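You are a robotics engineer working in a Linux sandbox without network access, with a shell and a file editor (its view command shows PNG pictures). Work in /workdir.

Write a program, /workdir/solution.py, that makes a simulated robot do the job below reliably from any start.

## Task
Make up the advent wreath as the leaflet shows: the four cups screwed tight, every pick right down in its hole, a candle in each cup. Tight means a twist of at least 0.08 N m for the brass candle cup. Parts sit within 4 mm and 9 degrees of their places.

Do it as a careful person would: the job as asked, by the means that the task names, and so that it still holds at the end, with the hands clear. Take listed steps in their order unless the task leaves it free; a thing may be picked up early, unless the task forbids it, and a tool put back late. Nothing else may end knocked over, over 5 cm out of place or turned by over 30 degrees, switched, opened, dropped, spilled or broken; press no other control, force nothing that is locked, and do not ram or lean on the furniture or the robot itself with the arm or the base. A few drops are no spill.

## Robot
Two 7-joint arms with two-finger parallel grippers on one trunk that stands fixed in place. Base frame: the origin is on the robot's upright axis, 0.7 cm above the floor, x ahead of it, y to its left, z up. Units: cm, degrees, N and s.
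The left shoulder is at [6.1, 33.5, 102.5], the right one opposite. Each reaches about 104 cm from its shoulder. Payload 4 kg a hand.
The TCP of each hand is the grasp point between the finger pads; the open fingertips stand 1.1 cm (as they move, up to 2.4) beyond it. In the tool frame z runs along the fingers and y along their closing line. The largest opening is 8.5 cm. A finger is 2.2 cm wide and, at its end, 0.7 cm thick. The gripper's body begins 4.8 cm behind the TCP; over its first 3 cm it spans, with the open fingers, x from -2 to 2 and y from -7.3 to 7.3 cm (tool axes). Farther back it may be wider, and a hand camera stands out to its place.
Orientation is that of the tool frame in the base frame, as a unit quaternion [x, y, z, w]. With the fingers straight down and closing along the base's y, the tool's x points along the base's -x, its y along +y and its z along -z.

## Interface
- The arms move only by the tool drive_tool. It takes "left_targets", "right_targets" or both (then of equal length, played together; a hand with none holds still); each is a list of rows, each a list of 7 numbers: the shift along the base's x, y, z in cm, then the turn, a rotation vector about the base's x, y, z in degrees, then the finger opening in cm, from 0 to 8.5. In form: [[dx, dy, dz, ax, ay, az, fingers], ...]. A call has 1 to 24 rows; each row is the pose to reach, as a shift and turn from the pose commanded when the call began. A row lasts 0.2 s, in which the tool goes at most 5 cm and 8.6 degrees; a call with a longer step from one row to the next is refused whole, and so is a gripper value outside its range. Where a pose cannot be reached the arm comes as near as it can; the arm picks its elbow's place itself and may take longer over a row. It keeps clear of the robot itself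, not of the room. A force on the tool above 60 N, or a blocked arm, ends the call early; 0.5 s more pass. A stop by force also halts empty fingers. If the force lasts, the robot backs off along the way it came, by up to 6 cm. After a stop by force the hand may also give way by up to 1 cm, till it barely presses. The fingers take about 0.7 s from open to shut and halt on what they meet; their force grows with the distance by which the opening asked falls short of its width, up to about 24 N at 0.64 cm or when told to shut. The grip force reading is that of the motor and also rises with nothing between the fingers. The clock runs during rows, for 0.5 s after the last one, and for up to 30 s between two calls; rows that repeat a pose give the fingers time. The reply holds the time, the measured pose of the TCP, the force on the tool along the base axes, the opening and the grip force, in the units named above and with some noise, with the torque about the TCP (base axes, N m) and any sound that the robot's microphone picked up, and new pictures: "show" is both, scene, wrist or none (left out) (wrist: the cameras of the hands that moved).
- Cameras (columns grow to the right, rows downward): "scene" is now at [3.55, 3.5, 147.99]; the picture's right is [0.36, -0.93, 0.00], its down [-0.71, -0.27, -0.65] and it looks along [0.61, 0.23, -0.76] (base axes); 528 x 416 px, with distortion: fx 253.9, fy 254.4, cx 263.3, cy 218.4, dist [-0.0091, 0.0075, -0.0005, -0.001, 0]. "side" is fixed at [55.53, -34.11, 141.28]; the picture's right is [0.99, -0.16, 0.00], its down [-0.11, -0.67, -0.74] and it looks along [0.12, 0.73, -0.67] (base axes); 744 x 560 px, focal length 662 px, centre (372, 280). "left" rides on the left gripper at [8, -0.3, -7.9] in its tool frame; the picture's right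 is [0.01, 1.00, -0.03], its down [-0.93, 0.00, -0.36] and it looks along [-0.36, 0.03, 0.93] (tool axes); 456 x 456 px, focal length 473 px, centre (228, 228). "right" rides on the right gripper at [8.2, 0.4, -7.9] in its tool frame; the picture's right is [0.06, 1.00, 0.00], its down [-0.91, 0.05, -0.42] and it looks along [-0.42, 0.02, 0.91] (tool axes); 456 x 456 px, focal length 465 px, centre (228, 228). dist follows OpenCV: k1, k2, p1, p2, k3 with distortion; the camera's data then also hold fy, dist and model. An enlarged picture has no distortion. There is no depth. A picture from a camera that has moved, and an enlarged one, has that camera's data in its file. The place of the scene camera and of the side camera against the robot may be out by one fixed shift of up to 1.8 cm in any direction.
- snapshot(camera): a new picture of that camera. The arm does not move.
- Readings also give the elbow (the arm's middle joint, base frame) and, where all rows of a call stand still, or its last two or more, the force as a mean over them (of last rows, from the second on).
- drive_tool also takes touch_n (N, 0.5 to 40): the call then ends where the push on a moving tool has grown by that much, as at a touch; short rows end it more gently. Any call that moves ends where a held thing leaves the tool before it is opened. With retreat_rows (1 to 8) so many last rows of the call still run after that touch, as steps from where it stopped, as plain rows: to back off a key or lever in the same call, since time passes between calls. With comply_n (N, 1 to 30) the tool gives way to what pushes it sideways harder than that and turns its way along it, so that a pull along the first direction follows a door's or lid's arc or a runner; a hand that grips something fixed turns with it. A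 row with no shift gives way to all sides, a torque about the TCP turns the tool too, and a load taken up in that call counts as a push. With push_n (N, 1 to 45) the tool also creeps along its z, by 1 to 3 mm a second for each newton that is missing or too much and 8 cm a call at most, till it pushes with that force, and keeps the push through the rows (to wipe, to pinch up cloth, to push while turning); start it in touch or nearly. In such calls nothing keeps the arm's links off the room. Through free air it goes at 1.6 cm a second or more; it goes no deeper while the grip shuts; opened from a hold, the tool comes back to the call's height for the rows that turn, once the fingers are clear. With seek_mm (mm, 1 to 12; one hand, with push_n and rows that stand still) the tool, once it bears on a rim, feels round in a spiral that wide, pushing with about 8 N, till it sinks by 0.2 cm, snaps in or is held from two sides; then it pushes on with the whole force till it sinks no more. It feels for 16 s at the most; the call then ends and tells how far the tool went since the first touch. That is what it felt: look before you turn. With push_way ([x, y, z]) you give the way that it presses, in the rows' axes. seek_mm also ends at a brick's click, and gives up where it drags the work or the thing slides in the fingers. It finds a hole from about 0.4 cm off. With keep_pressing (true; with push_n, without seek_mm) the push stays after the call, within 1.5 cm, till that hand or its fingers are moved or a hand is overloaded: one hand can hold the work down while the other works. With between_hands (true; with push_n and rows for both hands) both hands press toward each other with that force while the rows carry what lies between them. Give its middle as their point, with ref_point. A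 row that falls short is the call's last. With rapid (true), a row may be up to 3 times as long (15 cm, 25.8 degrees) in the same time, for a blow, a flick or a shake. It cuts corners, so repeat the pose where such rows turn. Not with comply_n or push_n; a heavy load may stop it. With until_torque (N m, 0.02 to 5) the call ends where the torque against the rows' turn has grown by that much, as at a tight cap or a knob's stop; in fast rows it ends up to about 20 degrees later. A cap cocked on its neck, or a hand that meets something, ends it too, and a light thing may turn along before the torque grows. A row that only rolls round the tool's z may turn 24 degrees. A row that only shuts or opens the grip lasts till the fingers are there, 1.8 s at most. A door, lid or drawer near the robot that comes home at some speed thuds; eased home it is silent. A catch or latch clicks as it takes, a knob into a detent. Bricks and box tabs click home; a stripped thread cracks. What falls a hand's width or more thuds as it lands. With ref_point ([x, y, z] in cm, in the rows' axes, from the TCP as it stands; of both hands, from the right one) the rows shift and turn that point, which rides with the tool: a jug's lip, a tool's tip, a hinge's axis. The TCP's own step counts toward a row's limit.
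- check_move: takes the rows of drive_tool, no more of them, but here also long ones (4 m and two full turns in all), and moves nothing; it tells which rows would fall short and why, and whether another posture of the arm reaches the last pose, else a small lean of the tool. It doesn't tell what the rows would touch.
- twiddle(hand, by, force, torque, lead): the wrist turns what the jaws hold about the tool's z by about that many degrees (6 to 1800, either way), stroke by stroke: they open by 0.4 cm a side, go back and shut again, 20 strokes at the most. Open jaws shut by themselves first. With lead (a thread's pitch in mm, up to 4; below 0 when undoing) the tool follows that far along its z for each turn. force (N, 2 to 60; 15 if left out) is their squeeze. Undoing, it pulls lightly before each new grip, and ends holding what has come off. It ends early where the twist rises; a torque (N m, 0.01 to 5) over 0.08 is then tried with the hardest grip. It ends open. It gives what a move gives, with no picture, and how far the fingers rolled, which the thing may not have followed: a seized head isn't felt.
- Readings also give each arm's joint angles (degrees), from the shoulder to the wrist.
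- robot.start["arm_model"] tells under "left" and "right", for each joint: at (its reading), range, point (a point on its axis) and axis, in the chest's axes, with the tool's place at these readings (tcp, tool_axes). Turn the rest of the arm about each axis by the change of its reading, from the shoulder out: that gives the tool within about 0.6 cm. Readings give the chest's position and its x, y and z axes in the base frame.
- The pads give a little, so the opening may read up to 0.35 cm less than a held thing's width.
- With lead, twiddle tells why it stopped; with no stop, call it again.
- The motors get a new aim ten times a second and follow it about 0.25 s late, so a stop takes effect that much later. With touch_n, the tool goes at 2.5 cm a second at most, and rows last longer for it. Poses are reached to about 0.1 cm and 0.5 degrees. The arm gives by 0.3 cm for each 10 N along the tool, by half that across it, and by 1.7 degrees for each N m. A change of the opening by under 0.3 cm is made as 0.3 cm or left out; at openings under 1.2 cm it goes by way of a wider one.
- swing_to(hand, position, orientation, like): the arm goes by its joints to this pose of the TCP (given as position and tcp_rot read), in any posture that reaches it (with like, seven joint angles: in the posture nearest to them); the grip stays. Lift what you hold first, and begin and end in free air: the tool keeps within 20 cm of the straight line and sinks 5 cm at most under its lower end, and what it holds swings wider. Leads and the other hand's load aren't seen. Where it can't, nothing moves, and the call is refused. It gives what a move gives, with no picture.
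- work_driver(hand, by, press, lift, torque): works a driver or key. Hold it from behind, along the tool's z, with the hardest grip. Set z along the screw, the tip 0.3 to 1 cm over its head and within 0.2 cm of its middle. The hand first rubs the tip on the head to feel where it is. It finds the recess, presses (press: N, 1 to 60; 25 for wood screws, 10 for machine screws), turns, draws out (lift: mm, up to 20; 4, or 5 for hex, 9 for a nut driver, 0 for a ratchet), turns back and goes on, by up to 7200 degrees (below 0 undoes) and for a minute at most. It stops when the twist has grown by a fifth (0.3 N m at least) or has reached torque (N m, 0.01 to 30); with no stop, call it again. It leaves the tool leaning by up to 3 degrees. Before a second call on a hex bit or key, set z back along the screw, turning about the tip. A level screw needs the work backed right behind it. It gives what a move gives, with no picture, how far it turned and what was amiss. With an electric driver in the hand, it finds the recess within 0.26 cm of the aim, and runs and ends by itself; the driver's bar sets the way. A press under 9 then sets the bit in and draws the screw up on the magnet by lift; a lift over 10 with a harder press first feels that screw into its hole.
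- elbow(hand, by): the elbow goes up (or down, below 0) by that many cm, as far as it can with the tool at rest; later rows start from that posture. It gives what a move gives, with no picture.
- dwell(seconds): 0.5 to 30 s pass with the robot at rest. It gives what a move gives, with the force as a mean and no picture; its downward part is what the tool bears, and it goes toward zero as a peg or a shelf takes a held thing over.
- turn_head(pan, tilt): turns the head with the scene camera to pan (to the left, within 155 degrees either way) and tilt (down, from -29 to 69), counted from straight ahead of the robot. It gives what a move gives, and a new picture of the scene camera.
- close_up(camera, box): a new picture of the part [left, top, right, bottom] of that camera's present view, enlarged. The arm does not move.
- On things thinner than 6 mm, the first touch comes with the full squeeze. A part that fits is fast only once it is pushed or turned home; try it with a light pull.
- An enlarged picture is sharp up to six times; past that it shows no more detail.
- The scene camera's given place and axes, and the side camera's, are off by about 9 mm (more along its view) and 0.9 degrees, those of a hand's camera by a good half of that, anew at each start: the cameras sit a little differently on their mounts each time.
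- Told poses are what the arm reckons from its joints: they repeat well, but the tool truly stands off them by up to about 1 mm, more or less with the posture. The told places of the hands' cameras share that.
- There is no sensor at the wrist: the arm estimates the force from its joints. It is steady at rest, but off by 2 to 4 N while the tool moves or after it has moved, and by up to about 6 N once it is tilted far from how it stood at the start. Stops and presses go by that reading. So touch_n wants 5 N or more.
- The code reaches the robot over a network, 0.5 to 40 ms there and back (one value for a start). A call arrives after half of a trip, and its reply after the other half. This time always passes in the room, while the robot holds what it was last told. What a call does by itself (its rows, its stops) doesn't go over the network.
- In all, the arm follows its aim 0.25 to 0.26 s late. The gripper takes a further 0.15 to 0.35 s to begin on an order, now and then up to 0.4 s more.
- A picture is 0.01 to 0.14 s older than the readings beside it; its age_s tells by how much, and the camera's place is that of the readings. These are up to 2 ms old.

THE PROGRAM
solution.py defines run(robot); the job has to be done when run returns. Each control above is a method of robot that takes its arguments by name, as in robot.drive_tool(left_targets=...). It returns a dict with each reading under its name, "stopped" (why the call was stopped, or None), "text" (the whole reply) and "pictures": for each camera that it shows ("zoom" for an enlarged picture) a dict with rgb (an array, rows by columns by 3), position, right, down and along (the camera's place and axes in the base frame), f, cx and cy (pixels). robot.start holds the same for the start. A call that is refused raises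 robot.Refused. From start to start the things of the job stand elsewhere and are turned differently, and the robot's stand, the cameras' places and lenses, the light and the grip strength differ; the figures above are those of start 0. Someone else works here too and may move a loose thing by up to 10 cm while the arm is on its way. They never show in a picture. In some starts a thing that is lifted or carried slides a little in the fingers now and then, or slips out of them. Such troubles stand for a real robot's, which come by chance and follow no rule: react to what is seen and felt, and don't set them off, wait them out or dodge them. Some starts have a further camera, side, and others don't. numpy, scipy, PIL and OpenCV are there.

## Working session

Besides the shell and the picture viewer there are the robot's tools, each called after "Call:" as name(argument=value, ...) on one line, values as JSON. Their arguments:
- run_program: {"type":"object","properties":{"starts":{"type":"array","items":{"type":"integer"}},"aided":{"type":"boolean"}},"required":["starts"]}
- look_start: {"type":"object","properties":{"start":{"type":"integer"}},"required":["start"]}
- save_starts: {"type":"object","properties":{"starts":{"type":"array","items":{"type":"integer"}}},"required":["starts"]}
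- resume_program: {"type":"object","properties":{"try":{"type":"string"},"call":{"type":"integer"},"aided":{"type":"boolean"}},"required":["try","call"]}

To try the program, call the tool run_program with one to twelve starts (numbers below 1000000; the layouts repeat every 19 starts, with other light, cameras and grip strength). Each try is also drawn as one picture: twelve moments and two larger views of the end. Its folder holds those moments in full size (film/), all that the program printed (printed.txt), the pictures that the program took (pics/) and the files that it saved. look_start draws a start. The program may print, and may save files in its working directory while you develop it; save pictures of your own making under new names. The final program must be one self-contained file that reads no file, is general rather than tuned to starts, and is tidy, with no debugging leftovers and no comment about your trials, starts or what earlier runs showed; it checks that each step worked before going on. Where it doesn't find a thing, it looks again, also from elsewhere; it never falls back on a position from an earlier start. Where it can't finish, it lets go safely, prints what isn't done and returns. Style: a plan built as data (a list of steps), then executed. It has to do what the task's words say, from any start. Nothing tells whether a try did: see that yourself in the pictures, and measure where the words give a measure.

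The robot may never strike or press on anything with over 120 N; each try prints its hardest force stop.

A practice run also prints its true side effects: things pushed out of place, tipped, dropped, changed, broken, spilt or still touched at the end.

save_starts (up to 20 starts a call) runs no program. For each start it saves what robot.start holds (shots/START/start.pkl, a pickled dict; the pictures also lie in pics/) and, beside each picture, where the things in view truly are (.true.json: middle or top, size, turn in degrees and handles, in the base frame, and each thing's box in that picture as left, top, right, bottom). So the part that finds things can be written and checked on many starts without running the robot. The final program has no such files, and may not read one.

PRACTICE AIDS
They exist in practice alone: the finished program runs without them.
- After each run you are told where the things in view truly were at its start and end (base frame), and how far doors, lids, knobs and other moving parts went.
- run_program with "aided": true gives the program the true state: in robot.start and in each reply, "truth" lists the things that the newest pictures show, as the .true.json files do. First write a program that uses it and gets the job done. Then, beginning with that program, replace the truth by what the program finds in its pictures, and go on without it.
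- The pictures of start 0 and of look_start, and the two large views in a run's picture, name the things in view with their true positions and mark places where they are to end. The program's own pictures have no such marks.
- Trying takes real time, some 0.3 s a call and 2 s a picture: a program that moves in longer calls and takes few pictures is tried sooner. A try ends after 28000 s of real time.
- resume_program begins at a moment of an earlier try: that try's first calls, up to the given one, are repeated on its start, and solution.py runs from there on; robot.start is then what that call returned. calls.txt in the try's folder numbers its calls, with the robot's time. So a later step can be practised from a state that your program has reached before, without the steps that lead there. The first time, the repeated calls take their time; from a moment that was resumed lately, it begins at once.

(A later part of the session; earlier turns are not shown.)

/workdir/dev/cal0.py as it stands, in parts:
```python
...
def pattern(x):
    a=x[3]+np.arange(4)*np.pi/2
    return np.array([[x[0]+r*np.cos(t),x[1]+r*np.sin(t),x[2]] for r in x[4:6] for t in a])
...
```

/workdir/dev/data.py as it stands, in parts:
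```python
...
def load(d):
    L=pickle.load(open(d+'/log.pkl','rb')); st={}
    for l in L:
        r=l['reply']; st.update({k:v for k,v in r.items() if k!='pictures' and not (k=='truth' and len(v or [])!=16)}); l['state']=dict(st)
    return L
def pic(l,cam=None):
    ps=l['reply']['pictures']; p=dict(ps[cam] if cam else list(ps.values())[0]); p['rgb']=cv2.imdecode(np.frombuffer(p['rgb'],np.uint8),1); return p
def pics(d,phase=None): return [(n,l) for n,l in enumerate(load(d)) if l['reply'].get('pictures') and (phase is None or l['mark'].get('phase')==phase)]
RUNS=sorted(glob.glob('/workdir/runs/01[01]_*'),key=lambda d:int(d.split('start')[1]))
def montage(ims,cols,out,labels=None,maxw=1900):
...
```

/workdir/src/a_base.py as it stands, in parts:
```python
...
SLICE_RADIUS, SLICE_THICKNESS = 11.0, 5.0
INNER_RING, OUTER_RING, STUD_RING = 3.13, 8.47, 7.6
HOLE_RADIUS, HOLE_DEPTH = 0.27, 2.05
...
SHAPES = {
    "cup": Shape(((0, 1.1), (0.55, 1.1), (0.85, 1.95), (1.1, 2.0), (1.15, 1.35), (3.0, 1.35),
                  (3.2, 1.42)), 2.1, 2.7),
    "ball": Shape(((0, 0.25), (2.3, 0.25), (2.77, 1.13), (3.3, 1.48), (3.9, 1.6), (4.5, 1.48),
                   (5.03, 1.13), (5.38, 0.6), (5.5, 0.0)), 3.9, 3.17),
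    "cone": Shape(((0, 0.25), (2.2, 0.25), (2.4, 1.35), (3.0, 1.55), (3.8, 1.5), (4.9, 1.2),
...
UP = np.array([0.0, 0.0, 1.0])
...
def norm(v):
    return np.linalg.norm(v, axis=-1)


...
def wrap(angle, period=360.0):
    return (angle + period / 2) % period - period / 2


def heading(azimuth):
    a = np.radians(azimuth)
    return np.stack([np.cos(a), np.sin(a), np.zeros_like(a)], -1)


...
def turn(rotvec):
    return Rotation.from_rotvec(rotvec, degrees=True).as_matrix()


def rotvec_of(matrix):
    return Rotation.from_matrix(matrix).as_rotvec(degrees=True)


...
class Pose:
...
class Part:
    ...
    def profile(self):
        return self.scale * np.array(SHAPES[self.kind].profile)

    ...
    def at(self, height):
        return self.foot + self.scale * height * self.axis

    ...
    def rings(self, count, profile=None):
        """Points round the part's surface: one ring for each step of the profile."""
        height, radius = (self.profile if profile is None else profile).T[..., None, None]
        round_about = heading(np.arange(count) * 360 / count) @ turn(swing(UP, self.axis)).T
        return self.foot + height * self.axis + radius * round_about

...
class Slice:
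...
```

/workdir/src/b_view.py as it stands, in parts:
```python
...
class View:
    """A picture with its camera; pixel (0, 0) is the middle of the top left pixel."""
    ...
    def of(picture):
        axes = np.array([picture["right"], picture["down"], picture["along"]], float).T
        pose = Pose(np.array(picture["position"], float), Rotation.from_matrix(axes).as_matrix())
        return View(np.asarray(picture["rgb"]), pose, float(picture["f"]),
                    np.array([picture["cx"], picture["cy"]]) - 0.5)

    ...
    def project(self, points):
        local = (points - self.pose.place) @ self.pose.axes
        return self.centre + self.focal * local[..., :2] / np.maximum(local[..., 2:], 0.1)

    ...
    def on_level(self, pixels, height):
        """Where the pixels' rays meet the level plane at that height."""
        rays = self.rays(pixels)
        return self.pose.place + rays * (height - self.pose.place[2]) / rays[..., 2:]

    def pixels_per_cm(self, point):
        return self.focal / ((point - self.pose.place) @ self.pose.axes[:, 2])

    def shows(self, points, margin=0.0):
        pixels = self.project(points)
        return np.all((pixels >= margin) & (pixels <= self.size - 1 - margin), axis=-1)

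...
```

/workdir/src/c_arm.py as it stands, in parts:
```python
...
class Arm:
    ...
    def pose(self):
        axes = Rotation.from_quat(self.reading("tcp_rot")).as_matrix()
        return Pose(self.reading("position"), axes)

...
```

```bash
cd /workdir/dev; python3 - <<'E'
from data import *
from scipy.spatial.transform import Rotation as R
L=load('/workdir/runs/011_start8'); am=L[0]['reply']['arm_model']; print(am['left']['range'],np.array(am['left']['point'])[:2])
def W(s,h): return np.array(s[h+'_position'])-31*R.from_quat(s[h+'_tcp_rot']).as_matrix()[:,2]
for n in range(62,112):
    l=L[n]; s=l['state']; h=l['mark']['arm']; p=L[n-1]['state']
    rows=np.array(l['args'][h+'_targets']); e=np.array(s[h+'_position'])-p[h+'_position']-rows[-1,:3]
    if len(rows)>1: print(n,len(rows),round(s['time_s']-p['time_s'],1),e,'d',np.linalg.norm(W(s,h)-[6.1,33.5,102.5]).round(1),np.array(s[h+'_joint angles']).astype(int),s['truth'][13]['yaw'],s['truth'][13]['centre'][2],s[h+'_ft_force'],bool(l['reply']['stopped']))
# general: error vs wrist distance for free moves
rec=[]
for d in RUNS:
    L=load(d)
    for n,l in enumerate(L):
        if l['name']!='drive_tool' or l['reply'].get('stopped') or 'refused' in l['reply'] or len(l['args'])>1: continue
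        h=list(l['args'])[0][:-8]; s=l['state']; p=L[n-1]['state']; rows=np.array(l['args'][h+'_targets'])
        if len(rows)<2: continue
        e=np.array(s[h+'_position'])-p[h+'_position']-rows[-1,:3]
        rec.append((np.linalg.norm(W(s,h)-[6.1,33.5 if h=='left' else -33.5,102.5]),np.linalg.norm(e),s[h+'_joint angles'][3]))
rec=np.array(rec)
for a,b in [(30,45),(45,55),(55,62),(62,66),(66,68),(68,69),(69,70),(70,71),(71,72),(72,74)]:
    m=(rec[:,0]>a)&(rec[:,0]<=b)
    if m.any(): print(a,b,m.sum(),np.percentile(rec[m,1],[50,90,99]),np.median(rec[m,2]))
E
```

```text
[[-175.0, 175.0], [-126.0, 126.0], [-175.0, 175.0], [2.0, 145.0], [-175.0, 175.0], [-117.0, 117.0], [-175.0, 175.0]] [[  6.    33.   -12.84]
 [  5.72  33.46   0.  ]]
62 15 3.6 [-0.03 -0.07  0.04] d 69.4 [  3  72 -48  37  24  67  60] 20.0 81.0 [-2.8, 0.5, 5.7] False
64 15 3.5 [-0.01  0.06 -0.51] d 69.5 [ 37  66  10  40  14  65 -73] 65.0 81.0 [-1.1, 2.8, 0.6] False
66 15 1.3 [-0.64 -0.98 -0.18] d 65.7 [ 35  59   5  54  18  51 -59] 49.0 81.0 [2.0, 0.2, 2.8] True
67 6 1.7 [-0.02 -0.08 -0.19] d 63.8 [ 31  56   0  61  20  43 -48] 38.0 81.0 [3.1, 0.1, -0.6] False
68 12 2.9 [-0.    0.17 -0.14] d 69.6 [  3  72 -47  37  23  68  61] -52.0 81.0 [-1.5, 1.3, -6.8] False
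70 16 4.0 [ 0.01 -0.11  0.31] d 69.5 [ 39  65  13  39  12  66 -73] -52.0 81.0 [0.2, 2.1, 1.2] False
72 15 3.0 [-0.43 -0.14  0.3 ] d 62.7 [  8  58 -27  63  20  40  10] -130.0 80.9 [0.0, 0.6, 0.0] True
73 6 1.6 [0.01 0.06 0.31] d 63.4 [  5  60 -32  61  21  42  20] -138.0 80.9 [1.0, 0.6, -0.6] True
74 6 1.7 [0.07 0.11 0.27] d 65.1 [  2  63 -38  55  21  49  35] -150.0 80.9 [-0.5, 3.5, 3.3] False
75 3 1.2 [0.14 0.12 0.27] d 69.5 [  3  71 -45  37  21  67  61] -172.0 80.9 [1.1, 4.0, 7.7] False
77 15 3.5 [-0.17 -0.27 -0.59] d 69.4 [ 39  66  14  40  10  64 -72] -99.0 81.0 [-1.2, 3.4, 0.6] False
79 15 2.3 [-0.89 -0.58 -0.25] d 61.9 [ 25  54  -4  66  16  36 -25] -145.0 80.9 [-0.9, 1.5, 2.0] True
80 6 1.7 [-0.17  0.1  -0.26] d 61.6 [ 18  54 -12  66  16  35 -11] -157.0 80.9 [-3.7, 3.6, -2.0] False
81 8 2.3 [ 0.05 -0.06 -0.19] d 66.3 [  3  65 -38  51  18  53  43] 159.0 81.0 [0.0, 0.4, -7.2] True
82 6 1.7 [0.18 0.04 0.05] d 68.2 [  3  69 -42  43  19  61  56] 147.0 81.2 [2.5, -1.0, -6.1] False
84 15 3.5 [-0.3  -0.27  0.03] d 68.9 [ 40  65  18  42   7  63 -71] 156.0 80.9 [1.6, 0.4, 2.5] False
86 15 3.9 [0.34 0.65 0.24] d 69.3 [  3  70 -41  38  17  66  62] 25.0 80.9 [-1.7, -0.9, 1.8] True
88 15 3.5 [-0.04  0.04  0.02] d 69.4 [ 40  66  19  40   5  65 -70] 25.0 80.9 [0.6, 2.6, 0.2] False
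90 6 2.1 [ 0.02 -0.15  0.12] d 66.9 [ 40  61  16  50   7  54 -60] 14.0 80.9 [4.2, -0.9, 2.5] False
91 14 1.9 [-0.67 -0.49  0.15] d 62.0 [ 27  54   0  66  11  36 -23] -20.0 80.9 [2.2, 0.2, 0.4] True
92 6 1.6 [-0.01  0.06  0.16] d 61.6 [ 23  53  -4  67  11  35 -15] -27.0 80.9 [-0.2, 3.6, 0.4] True
93 6 2.1 [0.03 0.2  0.15] d 61.6 [ 17  54 -12  66  12  35  -1] -38.0 80.9 [-3.5, 2.9, 5.3] False
94 7 2.0 [0.37 0.32 0.18] d 69.6 [  4  70 -39  37  15  67  63] -92.0 80.9 [3.4, 6.2, 2.9] False
96 15 3.6 [-0.41 -0.54 -0.38] d 69.2 [ 41  66  21  41   3  64 -70] -16.0 80.9 [0.3, 2.0, 0.9] False
98 15 2.2 [-0.87 -0.22 -0.29] d 61.5 [22 54 -5 67  9 34 -9] -72.0 80.9 [1.4, 0.6, 0.2] True
99 6 0.9 [-0.3   0.14 -0.3 ] d 61.4 [21 54 -7 67  9 34 -6] -74.0 80.9 [1.0, 1.1, 0.4] True
100 6 2.1 [-0.02  0.02 -0.3 ] d 62.0 [ 15  55 -15  65  10  36   7] -86.0 80.9 [1.6, 2.0, -6.1] False
101 7 1.4 [-0.31 -0.17 -0.18] d 63.1 [ 10  58 -22  62  11  40  21] -97.0 81.0 [0.0, 1.7, -6.7] True
102 6 1.7 [0.12 0.05 0.14] d 64.5 [  6  61 -29  57  12  46  35] -109.0 81.3 [2.8, -0.2, -5.5] False
103 4 1.3 [ 0.02  0.1  -0.02] d 69.5 [  5  70 -38  37  13  66  64] -134.0 81.1 [3.7, -0.1, -6.2] False
105 15 3.5 [-0.26 -0.3   0.17] d 69.2 [ 42  65  23  41   1  64 -69] -73.0 80.9 [1.5, -1.1, 1.1] False
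107 15 3.7 [0.09 0.2  0.36] d 68.6 [  4  68 -36  41  12  63  61] 170.0 80.8 [-1.4, -2.7, 0.9] True
109 15 3.5 [-0.03 -0.01 -0.03] d 69.5 [ 41  66  24  40   1  65 -69] 170.0 80.8 [-1.0, 2.0, 2.3] False
111 6 1.7 [ 0.01 -0.07  0.01] d 66.9 [ 41  61  20  50   3  54 -57] 159.0 80.8 [3.3, -2.5, 1.4] False
30 45 345 [0.07 0.11 0.14] 110.9
45 55 663 [0.07 0.1  0.19] 92.8
55 62 384 [0.06 0.11 0.53] 76.15
62 66 288 [0.07 0.42 0.68] 59.349999999999994
66 68 154 [0.07 0.19 0.55] 49.2
68 69 173 [0.08 0.48 0.64] 42.6
69 70 416 [0.08 0.5  0.77] 38.6
70 71 260 [0.08 0.48 0.76] 34.2
71 72 33 [0.09 0.45 0.56] 28.8
72 74 3 [0.07 0.09 0.1 ] 24.7
```

```bash
cd /workdir/dev; python3 - <<'E'
from data import *
L=load('/workdir/runs/011_start8'); C=None
for n in range(58,80):
    l=L[n]; s=l['state']; h=l['mark']['arm']
    if l['name']!='drive_tool': continue
    rows=np.array(l['args'][h+'_targets']); M=np.array(s[h+'_position'])
    if C is not None: C=C+rows[-1,:3]
    print(n,len(rows),rows[0,:3],M,None if C is None else M-C,s[h+'_width'],s[h+'_ft_force'],[k for k in l['reply'] if not k.startswith(('left','right','chest','head','tru','pic','text','time','stopped'))])
    if l['reply']['stopped']: C=M
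print(L[61]['reply']['text'][-300:]); print(L[64]['reply']['text'][-300:])
E
```

```text
59 2 [ 0.1   0.07 -3.12] [73.01  1.16 84.18] None 2.8 [-0.3, 2.6, 0.6] []
60 9 [ 0.    0.   -0.15] [73.05  1.13 83.3 ] None 2.8 [-0.4, 1.5, 2.8] []
61 8 [0. 0. 0.] [73.05  1.13 83.3 ] [0. 0. 0.] 2.76 [-2.3, 2.4, 7.3] []
62 15 [-0.05  0.09  0.03] [73.57  2.2  83.34] [-0.03 -0.07  0.04] 2.76 [-2.8, 0.5, 5.7] []
63 1 [0. 0. 0.] [73.57  2.2  83.33] [-0.03 -0.07  0.03] 3.88 [-0.1, 0.4, -0.7] []
64 15 [-0.07  0.06 -0.03] [73.04  1.19 82.79] [-0.04 -0.01 -0.47] 3.88 [-1.1, 2.8, 0.6] []
65 1 [0. 0. 0.] [73.12  1.12 83.1 ] [ 0.04 -0.08 -0.16] 2.8 [-0.7, 3.6, 4.6] []
66 15 [-0.12  0.1   0.19] [72.96  1.29 83.08] [-0.6  -1.06 -0.35] 2.8 [2.0, 0.2, 2.8] []
67 6 [-0.01  0.07  0.21] [72.91  1.41 83.1 ] [-0.02 -0.08 -0.19] 2.76 [3.1, 0.1, -0.6] []
68 12 [0.01 0.18 0.19] [73.6   2.44 83.12] [-0.02  0.09 -0.33] 2.76 [-1.5, 1.3, -6.8] []
69 1 [0. 0. 0.] [73.62  2.43 83.16] [ 0.    0.08 -0.29] 3.88 [0.5, 1.2, -0.1] []
70 16 [-0.11 -0.17  0.1 ] [73.06  1.02 83.57] [ 0.01 -0.03  0.01] 3.88 [0.2, 2.1, 1.2] []
71 1 [0. 0. 0.] [72.92  1.26 83.5 ] [-0.13  0.21 -0.06] 2.87 [-3.7, 6.3, 2.1] []
72 15 [ 0.08 -0.04 -0.24] [73.17  2.13 83.53] [-0.56  0.07  0.24] 2.87 [0.0, 0.6, 0.0] []
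73 6 [-0.02 -0.06 -0.29] [73.26  2.21 83.55] [0.01 0.06 0.31] 2.87 [1.0, 0.6, -0.6] []
74 6 [-0.03 -0.08 -0.31] [73.41  2.31 83.51] [0.07 0.11 0.27] 2.87 [-0.5, 3.5, 3.3] []
75 3 [ 0.01 -0.07 -0.28] [73.74  2.39 83.5 ] [0.21 0.23 0.54] 2.87 [1.1, 4.0, 7.7] []
76 1 [0. 0. 0.] [73.73  2.4  83.49] [0.2  0.24 0.53] 3.88 [1.0, 1.2, 1.2] []
77 15 [-0.23 -0.14 -0.26] [72.88  0.86 82.64] [ 0.03 -0.03 -0.06] 3.88 [-1.2, 3.4, 0.6] []
78 1 [0. 0. 0.] [72.75  0.81 82.94] [-0.1  -0.08  0.24] 2.83 [-2.9, 3.8, 4.2] []
79 15 [0.25 0.41 0.29] [72.71  1.69 82.95] [-0.99 -0.66 -0.  ] 2.83 [-0.9, 1.5, 2.0] []
ight_joint angles: [-28.0, 2.7, -22.8, 109.0, 1.4, 58.7, -0.1]
right_elbow: [7.31, -34.29, 144.49]
left joints allow a turn about the tool's z of: [260.0, -110.0]
chest position: [-0.02, -0.01, 102.48]
chest axes: [[1.0, 0.0, 0.0002], [0.0, 1.0, 0.0], [-0.0002, 0.0, 1.0]]
head pan, tilt: [4.5, 54.8]
e: 0.0
right_joint angles: [-28.0, 2.7, -22.8, 109.0, 1.4, 58.6, -0.2]
right_elbow: [7.31, -34.29, 144.49]
left joints allow a turn about the tool's z of: [260.0, -110.0]
chest position: [-0.0, -0.01, 102.48]
chest axes: [[1.0, 0.0, 0.0], [0.0, 1.0, 0.0], [0.0, 0.0, 1.0]]
head pan, tilt: [4.5, 54.8]
```

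```bash
cd /workdir/dev; python3 - <<'E'
from data import *
ims=[];lab=[]
for k,d in enumerate(RUNS):
    P=pics(d,'survey')
    for n,l in (P[1],P[3+k%2]): ims.append(pic(l)['rgb']); lab.append(d[-7:]+f' {n}')
montage(ims,6,'../v/a.png',lab)
E
```

```text
(no output)
```

View /workdir/v/a.png

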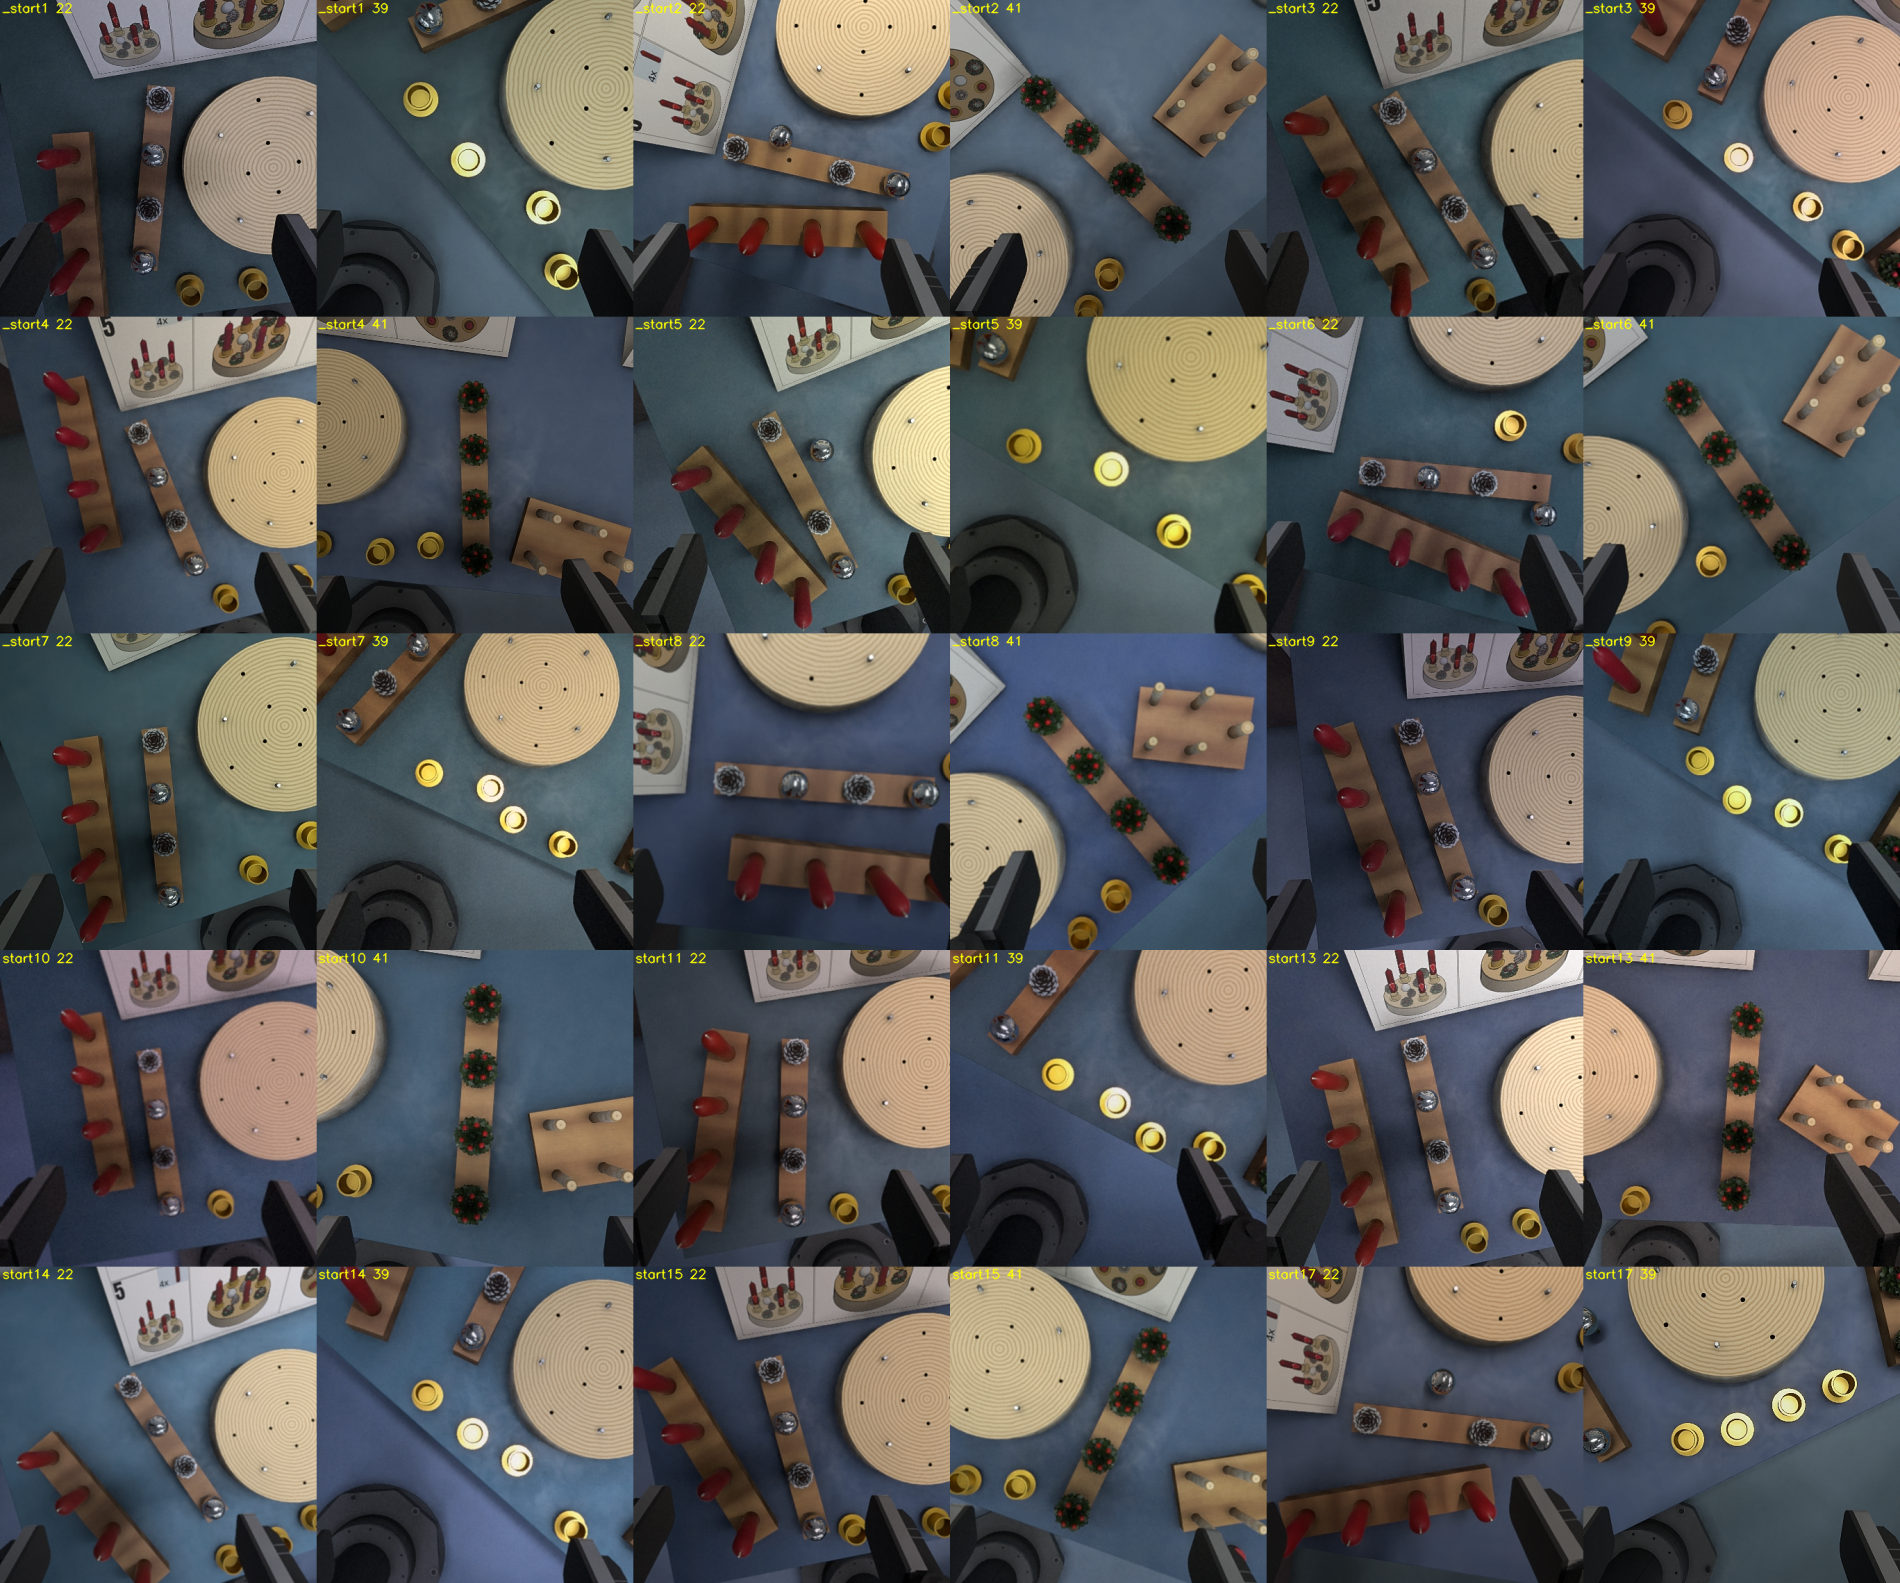

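```bash
cd /workdir && cat > src/b2_slice.py <<'E'
# ---------------------------------------------------------------- seeing the slice
def blurred(image, sigma):
    return cv2.GaussianBlur(np.float32(image), (0, 0), max(sigma, 0.3))


def disc(diameter):
    return cv2.getStructuringElement(cv2.MORPH_ELLIPSE, (int(diameter) | 1,) * 2)


def ramp(value, low, high):
    return np.clip((value - low) / (high - low), 0.0, 1.0)


def sample(image, pixels):
    """The image's values at the pixels, interpolated."""
    flat = np.float32(pixels).reshape(-1, pixels.shape[-2], 2)
    values = cv2.remap(image, flat, None, cv2.INTER_LINEAR, borderMode=cv2.BORDER_REPLICATE)
    return values.reshape(pixels.shape[:-1] + image.shape[2:])


def peaks(image, spacing, count):
    """The pixels of the image's highest peaks, the highest first."""
    rows, columns = np.nonzero((image == cv2.dilate(image, disc(2 * spacing))) & (image > 0))
    return np.c_[columns, rows][np.argsort(-image[rows, columns])[:count]].astype(float)


def dark_dots(view, diameter):
    """The middles of dark spots, about that many pixels wide, on plain wood."""
    grey = blurred(view.rgb[..., 0], 0.08 * diameter)
    ground = cv2.medianBlur(np.uint8(grey), int(3.5 * diameter) | 1) + 1.0
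    shade = np.float32(grey / ground)
    _, labels, stats, middles = cv2.connectedComponentsWithStats(np.uint8(shade < 0.6))
    circle = heading(np.arange(0, 360, 15.0))[:, :2]
    dots = []
    for label in np.nonzero(abs(np.log(stats[:, 4] / (0.6 * diameter ** 2))) < 1.1)[0]:
        rim = middles[label] + (0.95 * diameter + 1.5) * circle
        around, colour = sample(grey, rim), sample(view.rgb, rim).mean(axis=0)
        rows, columns = np.nonzero(cv2.dilate(np.uint8(labels == label), disc(5)))
        if around.min() > 0.6 * around.max() and colour[0] > 1.05 * colour[2]:
            weight = ramp(shade[rows, columns], 0.75, 0.3)
            dots.append(np.average(np.c_[columns, rows], axis=0, weights=weight))
    return np.reshape(dots, (-1, 2))


def as_complex(points):
    return points[..., 0] + 1j * points[..., 1]


def pattern_fits(seen, pattern):
    """Each way to lay two points of a flat pattern on two seen points, turning and scaling it.

    Points are complex numbers. Returns, for each way, the pattern's origin, its factor
    and how many of its points then lie on a seen one."""
    first, second = np.triu_indices(len(seen), 1)
    one, other = np.nonzero(1 - np.eye(len(pattern)))
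    factor = np.divide.outer(seen[first] - seen[second], pattern[one] - pattern[other])
    origin = (seen[first, None] - factor * pattern[one]).ravel()
    factor = factor.ravel()
    gaps = abs((origin[:, None] + np.outer(factor, pattern))[..., None] - seen)
    misses = gaps.min(axis=-1, initial=np.inf) / abs(factor)[:, None]
    return origin, factor, ramp(misses, 0.6, 0.1).sum(axis=1)


def spot_slice(view, near):
    """The slice, told by its eight holes and taken to be of nominal size, or None."""
    dots = dark_dots(view, 2 * HOLE_RADIUS * view.pixels_per_cm(near))[:40]
    seen = as_complex(view.on_level(dots, near[2]))
    origin, factor, hits = pattern_fits(seen, as_complex(Slice(np.zeros(3), 0.0, 1.0).holes))
    hits[abs(np.log(abs(factor))) > 0.35] = 0
    if hits.max(initial=0) < 6:
        return None
    origin, factor = origin[hits.argmax()], factor[hits.argmax()]
    offset = np.array([origin.real, origin.imag, near[2]]) - view.pose.place
    return Slice(view.pose.place + offset / abs(factor), np.degrees(np.angle(factor)), 1.0)


def sight_holes(view, guess):
    """Which holes of the bare slice show at which pixels: (numbers, pixels), or None."""
    spotted = spot_slice(view, guess.centre)
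    if spotted is None:
        return None
    holes = replace(spotted, yaw=guess.yaw + wrap(spotted.yaw - guess.yaw, 90.0)).holes
    resolution = view.pixels_per_cm(guess.centre)
    dots = dark_dots(view, 2 * HOLE_RADIUS * resolution)
    gaps = norm(view.project(holes)[:, None] - dots)
    numbers = np.nonzero(gaps.min(axis=1) < 0.5 * resolution)[0]
    return numbers, dots[gaps.argmin(axis=1)[numbers]]


def adjust(sightings, guess):
    """Fits the slice and the camera's true seat on its hand to holes seen from several sides.

    Returns the slice, the camera's correction and the pixels of misfit that are left."""
    def unpack(x):
        return Slice(x[:3], x[3], x[4]), Pose(x[5:8], turn(x[8:]))

    def misfit(x):
        wood, correction = unpack(x)
        errors = [replace(view, pose=view.pose @ correction).project(wood.holes[numbers]) - pixels
                  for view, numbers, pixels in sightings]
        return np.concatenate([np.vstack(errors).ravel(), 1.5 * x[5:], [10 * (x[4] - 1)]])

    start = np.r_[guess.centre, guess.yaw, guess.scale, np.zeros(6)]
    fit = least_squares(misfit, start, loss="soft_l1", x_scale="jac")
    return (*unpack(fit.x), np.median(abs(fit.fun)))


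E
cat > dev/core.py <<'E'
import glob
from data import *
for f in sorted(glob.glob('/workdir/src/*.py')): exec(compile(open(f).read(),f,'exec'))
NAMES={'brass candle cup':'cup','silver ball pick':'ball','frosted cone pick':'cone','boxwood pick':'boxwood','tall red candle':'candle'}
def true_slice(st):
    t=st['truth'][0]; s=t['size'][0]/22
    return Slice(np.array(t['centre'][:2]+[t['centre'][2]+2.1*s]),t['yaw'],s)
E
git mv 2>/dev/null; mv src/b_view.py src/b1_view.py; cat > dev/t_cal.py <<'E'
from core import *
out={}
for d in RUNS:
    L=load(d); T=true_slice(L[0]['state']); P=pics(d,'scene'); v=View.of(pic(P[0][1]))
    warm=blurred(np.float32(v.rgb[...,0])-v.rgb[...,2],v.focal*.04)-blurred(np.float32(v.rgb[...,0])-v.rgb[...,2],v.focal*.2)
    pk=peaks(warm,v.focal*.1,4); rank=norm(pk-v.project(T.centre)).round()
    z=View.of(pic(P[1][1])); g0=spot_slice(z,z.on_level(z.size/2,80.))
    print(d[-7:],rank,None if g0 is None else g0.centre-T.centre,'s',round(T.scale,3))
    for h in ('left','right'):
        S=[]; g=g0
        for n,l in pics(d,'cal'):
            if l['mark']['arm']!=h: continue
            v=View.of(pic(l)); r=sight_holes(v,g)
            if r: S.append((v,*r)); g,c,e=adjust(S,g)
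        out[d,h]=(g,c)
        print('   ',h,[len(s[1]) for s in S],g.centre-T.centre,round(wrap(g.yaw-T.yaw,90),1),round(g.scale/T.scale,3),c.place,rotvec_of(c.axes),round(e,2))
pickle.dump({k:((g.centre,g.yaw,g.scale),(c.place,c.axes)) for k,(g,c) in out.items()},open('cal.pkl','wb'))
E
cd dev; time python3 t_cal.py
```

```text
_start1 [135.   8. 192.  89.] [ 0.42 -0.02 -2.97] s 1.005
    left [8, 8, 8, 8, 8, 8] [ 0.05 -0.03 -0.03] -0.9 0.987 [ 0.26 -0.11  0.32] [-0.74 -0.05  0.18] 0.17
    right [8, 8, 8, 8, 8, 8] [-0.03 -0.06 -0.11] -0.8 0.992 [-0.21  0.33 -0.13] [ 0.17 -0.41  0.26] 0.13
_start2 [ 11.  80.  72. 195.] [-4.09 -0.38  2.57] s 1.055
    left [8, 8, 8, 8, 8, 8] [-0.02  0.06  0.  ] 0.1 0.998 [ 0.21 -0.2  -0.1 ] [ 0.12  0.1  -0.01] 0.18
    right [8, 8, 8, 8, 8, 8] [-0.06  0.08 -0.02] -0.1 0.99 [ 0.26 -0.02 -0.03] [-0.1  -0.2   0.11] 0.17
_start3 [  3. 130.  88.  71.] [-3.59  0.86  3.86] s 1.064
    left [8, 8, 8, 8, 7, 7] [ 0.01 -0.05 -0.08] -0.6 0.991 [ 0.2  -0.07 -0.23] [0.2  0.18 0.39] 0.09
    right [8, 8, 8, 8, 8, 8] [ 0.02 -0.06 -0.04] -0.2 0.989 [ 0.08 -0.19 -0.51] [ 0.23 -0.01 -0.22] 0.06
_start4 [  4. 107. 168. 146.] [ 6.45 -0.61 -5.12] s 0.945
    left [8, 8, 8, 8, 8, 8] [0.02 0.03 0.14] -0.1 0.991 [-0.1  -0.03 -0.54] [ 0.2   0.17 -0.45] 0.07
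    right [8, 8, 8, 8, 8, 8] [-0.02 -0.01 -0.04] -0.5 1.001 [ 0.55 -0.19  0.05] [ 0.24 -0.47  0.32] 0.15
_start5 [  7.  75. 191.  73.] [ 1.85  0.85 -4.33] s 0.986
    left [8, 8, 8, 8, 8, 8] [ 0.13 -0.07  0.07] 0.3 0.989 [-0.01 -0.34  0.32] [-0.29 -0.49  0.43] 0.17
    right [8, 8, 8, 8, 8, 8] [0.02 0.01 0.06] 0.2 0.99 [ 0.32 -0.93 -0.01] [0.04 0.03 0.52] 0.09
_start6 [  3.  79. 112. 107.] [ 2.08  0.21 -1.84] s 0.982
    left [8, 8, 8, 8, 8, 8] [-0.06  0.04  0.02] 0.2 0.995 [-0.25  0.25 -0.16] [ 0.55  0.11 -0.6 ] 0.15
    right [8, 8, 8, 8, 8, 8] [-0.    0.02  0.02] 0.1 0.99 [ 0.66  0.14 -1.53] [ 0.35 -0.04 -0.2 ] 0.09
_start7 [  6. 104. 154.  70.] [ 5.89 -0.8  -7.56] s 0.927
    left [8, 8, 8, 8, 8, 8] [0.03 0.06 0.07] -0.2 0.989 [ 0.18 -0.12  0.68] [ 0.12 -0.69 -0.25] 0.12
    right [8, 8, 8, 8, 8, 8] [ 0.03  0.05 -0.02] -0.2 0.993 [-0.02 -0.37  0.15] [ 0.23 -0.32 -0.38] 0.1
_start8 [ 4. 49. 67. 71.] [-0.72  0.38  1.34] s 1.027
    left [8, 8, 8, 8, 8, 8] [-0.08  0.05 -0.04] -0.5 1.003 [-0.06  0.8   1.32] [-0.5  -0.13  0.63] 0.19
    right [8, 8, 8, 8, 8, 8] [ 0.01 -0.    0.02] -0.6 0.985 [-0.21 -0.12 -0.23] [-0.41  0.07  0.3 ] 0.13
_start9 [  5. 178. 123. 263.] [-3.17 -1.73  3.78] s 1.032
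    left [8, 8, 8, 8, 8, 8] [-0.01 -0.03 -0.  ] 0.1 0.989 [-0.13  0.47  1.11] [-0.5  -0.11 -0.36] 0.11
    right [8, 8, 8, 8, 8, 8] [ 0.03 -0.02  0.02] -0.3 0.992 [-0.33 -0.08 -0.82] [0.1  0.57 0.05] 0.12
start10 [  5.  94. 153.  60.] [ 2.31  0.29 -3.91] s 0.955
    left [8, 8, 8, 8, 8, 8] [ 0.01 -0.01 -0.01] 0.3 0.989 [0.37 0.38 0.3 ] [ 0.74 -0.15 -0.14] 0.1
    right [8, 8, 8, 8, 8, 8] [-0.02  0.03 -0.09] 0.2 0.99 [0.31 0.14 0.07] [-0.13 -1.04 -0.47] 0.12
start11 [  9. 155. 114.  89.] [-1.55  0.44 -2.21] s 1.036
    left [8, 8, 8, 8, 8, 8] [-0.04 -0.05 -0.04] 0.5 0.989 [-0.2   0.45  0.2 ] [ 0.17 -0.13 -0.27] 0.09
    right [8, 8, 8, 7, 8, 8] [-0.05 -0.04 -0.03] 0.8 0.988 [-0.01  0.28 -0.74] [-0.25  0.13  0.04] 0.09
start13 [  4. 145.  84.  74.] [ 6.53 -1.78 -6.9 ] s 0.941
    left [8, 8, 8, 8, 8, 8] [-0.03 -0.08 -0.06] 0.2 0.992 [ 0.01  0.42 -0.32] [-0.6  -0.12 -0.47] 0.15
    right [8, 8, 8, 8, 8, 8] [-0.02 -0.11 -0.17] 0.4 0.996 [0.5  0.27 0.32] [ 0.33 -0.33 -0.02] 0.13
start14 [  4. 106. 148. 185.] [ 4.22 -0.44 -4.77] s 0.968
    left [8, 8, 8, 8, 8, 8] [ 0.04  0.06 -0.08] 0.1 0.99 [ 0.29 -0.26 -0.44] [ 0.04 -0.34  0.18] 0.2
    right [8, 8, 8, 8, 8, 8] [-0.02 -0.05  0.02] 0.1 0.991 [ 0.57 -0.55 -0.42] [-0.29 -0.23 -0.22] 0.12
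start15 [  5.  96. 204. 126.] [-1.04 -0.3   0.46] s 1.05
    left [8, 8, 8, 8, 8, 8] [ 0.02 -0.04 -0.06] 0.7 0.985 [ 0.46  0.1  -0.02] [-0.28  0.58  0.1 ] 0.11
    right [8, 8, 8, 8, 8, 8] [ 0.01 -0.04  0.02] 0.3 0.993 [ 0.   -0.25  0.7 ] [ 0.13 -0.45 -0.38] 0.13
start17 [ 8. 71. 64. 87.] [ 1.71 -2.26 -2.15] s 0.991
    left [8, 8, 8, 8, 7, 7] [-0.02 -0.05 -0.02] -0.2 0.997 [ 0.2  -0.02 -0.23] [-0.17 -0.08  0.2 ] 0.14
    right [8, 8, 8, 8, 8, 8] [-0.04  0.05  0.03] -0.6 0.99 [ 0.29 -0.   -0.51] [-0.02 -0.2   0.11] 0.15
real	0m17.300s
user	0m17.335s
sys	0m0.264s
```

```bash
cd /workdir && sed -i 's/= 3.13, 8.47, 7.6/= 3.1, 8.4, 7.5/' src/a_base.py && sed -i 's/1.5 \* x\[5:\], \[10/x[5:], [10/' src/b2_slice.py && cd dev && python3 t_cal.py >/dev/null; cat >> core.py <<'E'
CAL=pickle.load(open('/workdir/dev/cal.pkl','rb'))
def true_parts(st,s=None):
    s=s or true_slice(st).scale; out=[]
    for i,t in enumerate(st['truth']):
        if i==0: continue
        k=NAMES[t['name']]; p=Part(k,s,np.array(t['centre'])-UP*SHAPES[k].profile[-1][0]*s/2); p.i=i; p.tilt=t['tilt']; out.append(p)
    return out
def hand_view(d,l):
    h=list(l['reply']['pictures'])[0]; v=View.of(pic(l)); return replace(v,pose=v.pose@Pose(*CAL[d,h][1])),h
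def hull_mask(v,pts):
    m=np.zeros(v.rgb.shape[:2],np.uint8); cv2.fillConvexPoly(m,cv2.convexHull(np.int32(np.clip(v.project(pts.reshape(-1,3)),-2000,2000))),1); return m
E
cat > t_col.py <<'E'
from core import *
import matplotlib; matplotlib.use('Agg'); import matplotlib.pyplot as plt
E
python3 t_col.py 2>&1 | tail -1; cat > t_col.py <<'E'
from core import *
D={}; rng=np.random.default_rng(0); R=[]; W={}
for d in RUNS:
    L=load(d); T=true_slice(L[-1]['state']); s=np.mean([CAL[d,h][0][2] for h in ('left','right')])
    R+=[(p.kind,norm((p.foot-T.centre)[:2])/s,(p.foot[2]-CAL[d,'left'][0][0][2])/s) for p in true_parts(L[-1]['state'],s)]
    wb={}
    for n,l in pics(d,'cal')+pics(d,'check'):
        v,h=hand_view(d,l); T=true_slice(l['state']); pts=T.centre+heading(np.arange(0,360,3.))*np.array([4,5,6,9.7])[:,None,None]*T.scale
        c=np.median(sample(v.rgb,v.project(pts))[v.shows(pts)],0); wb.setdefault(h,[]).append(c)
    for h in wb:
        c=np.array(wb[h]); W[d,h]=np.median(c[:6],0)
        if h=='left': print(d[-7:],c[:9,0].astype(int),(c[:9,0]/c[:9,1]),(c[:9,2]/c[:9,1]))
    for n,l in pics(d,'survey')+pics(d,'look')+pics(d,'check'):
        v,h=hand_view(d,l); im=blurred(v.rgb,1)/W[d,h]; T=true_slice(l['state'])
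        def add(k,m,n=30):
            if m.sum()>50: D.setdefault(k,[]).append(rng.choice(im[m>0],n))
        allm=np.zeros(im.shape[:2],np.uint8)
        for p in true_parts(l['state'],s):
            pr=p.profile; m=hull_mask(v,p.rings(16)); allm|=cv2.dilate(m,disc(25))
            if p.tilt<5 and v.shows(p.middle,40) and v.project(p.middle)[1]<280:
                pr={'cup':pr[2:],'candle':np.array([[3,1.],[9,1.]])*s}.get(p.kind,pr[2:])
                add(p.kind,cv2.erode(hull_mask(v,p.rings(16,pr)),disc(7)))
        m=hull_mask(v,T.centre+heading(np.arange(0,360,10.))*T.radius*.97); m[280:]=0
        if l['mark']['phase']=='check': add('slice',m&~allm,80)
        else:
            P=true_parts(L[0]['state'],s)
            for a,b in ((0,3),(4,10),(5,11)):
                m=hull_mask(v,np.array([q.at(2)+heading(np.arange(0,360,30.))*.6 for q in (P[a],P[b])])); m[280:]=0; add('rack',m&~allm)
            m=hull_mask(v,P[13].foot+heading(np.arange(0,360,30.))*3.5); add('table',m&~allm)
pickle.dump(W,open('wb.pkl','wb'))
for k in SHAPES: r=np.array([x[1:] for x in R if x[0]==k and x[1]<9]); print(k,np.median(r,0))
ims=[];lab=[]
for k,v in D.items():
    v=np.vstack(v); lg=np.log(v+.03); a=lg[:,0]-lg[:,1]; b=lg[:,2]-lg[:,1]
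    print(k,'r-g',np.percentile(a,[2,10,50,90,98]),'b-g',np.percentile(b,[2,10,50,90,98]),'g',np.percentile(v[:,1],[2,10,50,90,98]))
    im=np.full((400,400,3),255,np.uint8); im[::50]=im[:,::50]=200; im[200]=im[:,150]=100
    im[np.clip(200-b*100,0,399).astype(int),np.clip(150+a*100,0,399).astype(int)]=np.clip(v*[200,170,135],0,230)
    ims.append(im); lab.append(k)
montage(ims,4,'../v/a.png',lab)
E
python3 t_col.py
```

```text
ModuleNotFoundError: No module named 'matplotlib'
_start1 [184 177 166 191 167 174 148 151 148] [1.12 1.12 1.13 1.12 1.13 1.14 1.12 1.12 1.12] [0.88 0.87 0.86 0.87 0.86 0.86 0.86 0.85 0.85]
_start2 [215 212 194 205 218 228 200 199 180] [1.16 1.16 1.16 1.15 1.17 1.16 1.16 1.16 1.15] [0.75 0.75 0.74 0.76 0.74 0.76 0.75 0.73 0.75]
_start3 [214 199 211 186 185 189 172 170 158] [1.12 1.12 1.13 1.13 1.14 1.13 1.12 1.13 1.14] [0.77 0.76 0.76 0.76 0.75 0.75 0.75 0.75 0.75]
_start4 [196 202 186 185 191 192 173 188 160] [1.16 1.17 1.15 1.16 1.17 1.16 1.16 1.16 1.17] [0.72 0.72 0.72 0.72 0.72 0.72 0.71 0.71 0.7 ]
_start5 [203 179 219 227 209 225 159 166 151] [1.08 1.08 1.08 1.07 1.09 1.08 1.09 1.08 1.08] [0.74 0.73 0.74 0.75 0.72 0.73 0.7  0.73 0.71]
_start6 [148 177 184 180 181 202 161 148 140] [1.12 1.13 1.12 1.12 1.13 1.13 1.12 1.11 1.12] [0.85 0.85 0.85 0.85 0.85 0.85 0.84 0.83 0.83]
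_start7 [176 185 175 203 177 185 159 164 150] [1.08 1.09 1.09 1.09 1.09 1.09 1.09 1.09 1.08] [0.71 0.71 0.71 0.73 0.71 0.71 0.7  0.7  0.7 ]
_start8 [180 181 187 201 183 187 156 177 157] [1.11 1.12 1.12 1.11 1.13 1.12 1.11 1.11 1.11] [0.8  0.8  0.8  0.8  0.78 0.79 0.8  0.79 0.8 ]
_start9 [176 146 150 163 152 166 148 145 151] [1.15 1.16 1.15 1.15 1.15 1.15 1.14 1.15 1.14] [0.88 0.86 0.87 0.86 0.86 0.86 0.85 0.85 0.85]
start10 [182 192 198 197 197 198 166 157 169] [1.26 1.26 1.26 1.26 1.27 1.27 1.25 1.26 1.26] [0.86 0.87 0.87 0.87 0.86 0.87 0.85 0.84 0.85]
start11 [183 198 192 190 179 192 159 162 149] [1.22 1.22 1.22 1.22 1.23 1.22 1.23 1.23 1.22] [0.79 0.78 0.79 0.79 0.77 0.78 0.77 0.76 0.77]
start13 [226 222 228 228 231 247 208 203 219] [1.14 1.13 1.14 1.14 1.14 1.11 1.14 1.14 1.13] [0.83 0.82 0.82 0.82 0.82 0.83 0.82 0.82 0.83]
start14 [186 183 188 185 172 198 170 170 158] [1.11 1.12 1.11 1.12 1.12 1.12 1.11 1.11 1.1 ] [0.82 0.8  0.81 0.81 0.8  0.81 0.82 0.82 0.82]
start15 [186 181 169 170 157 177 148 124 120] [1.2  1.2  1.2  1.2  1.21 1.2  1.19 1.21 1.2 ] [0.77 0.77 0.77 0.77 0.76 0.76 0.76 0.76 0.78]
start17 [174 180 177 189 173 177 178 163 158] [1.23 1.24 1.25 1.23 1.24 1.26 1.23 1.25 1.24] [0.74 0.73 0.75 0.74 0.73 0.73 0.74 0.73 0.72]
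cup [7.59 0.05]
ball [ 3.1 -2. ]
cone [ 3.1  -1.98]
boxwood [ 8.41 -1.95]
candle [7.6  1.22]
ball r-g [-0.23 -0.19 -0.15 -0.01  0.19] b-g [-0.13  0.06  0.26  0.32  0.37] g [0.18 0.31 0.53 0.84 1.18]
cup r-g [-0.17 -0.12  0.04  0.27  0.51] b-g [-1.94 -1.13 -0.53  0.03  0.19] g [0.22 0.33 1.05 1.5  1.63]
rack r-g [0.07 0.09 0.13 0.17 0.2 ] b-g [-0.17 -0.13 -0.04  0.02  0.06] g [0.28 0.41 0.56 0.74 0.83]
table r-g [-0.44 -0.4  -0.3  -0.13 -0.06] b-g [0.18 0.27 0.39 0.49 0.55] g [0.08 0.31 0.52 0.63 0.7 ]
candle r-g [0.3  0.57 1.09 1.37 1.53] b-g [-0.14 -0.03  0.24  0.53  0.7 ] g [0.06 0.09 0.16 0.28 0.42]
cone r-g [-0.17 -0.15 -0.09  0.04  0.12] b-g [0.12 0.18 0.25 0.29 0.31] g [0.13 0.18 0.37 0.68 0.87]
boxwood r-g [-0.45 -0.4  -0.29  0.88  1.26] b-g [-0.56 -0.45 -0.21  0.09  0.36] g [0.06 0.1  0.19 0.32 0.41]
slice r-g [-0.04 -0.03 -0.01  0.    0.01] b-g [-0.02 -0.01  0.02  0.04  0.05] g [0.61 0.74 0.94 1.09 1.17]
```

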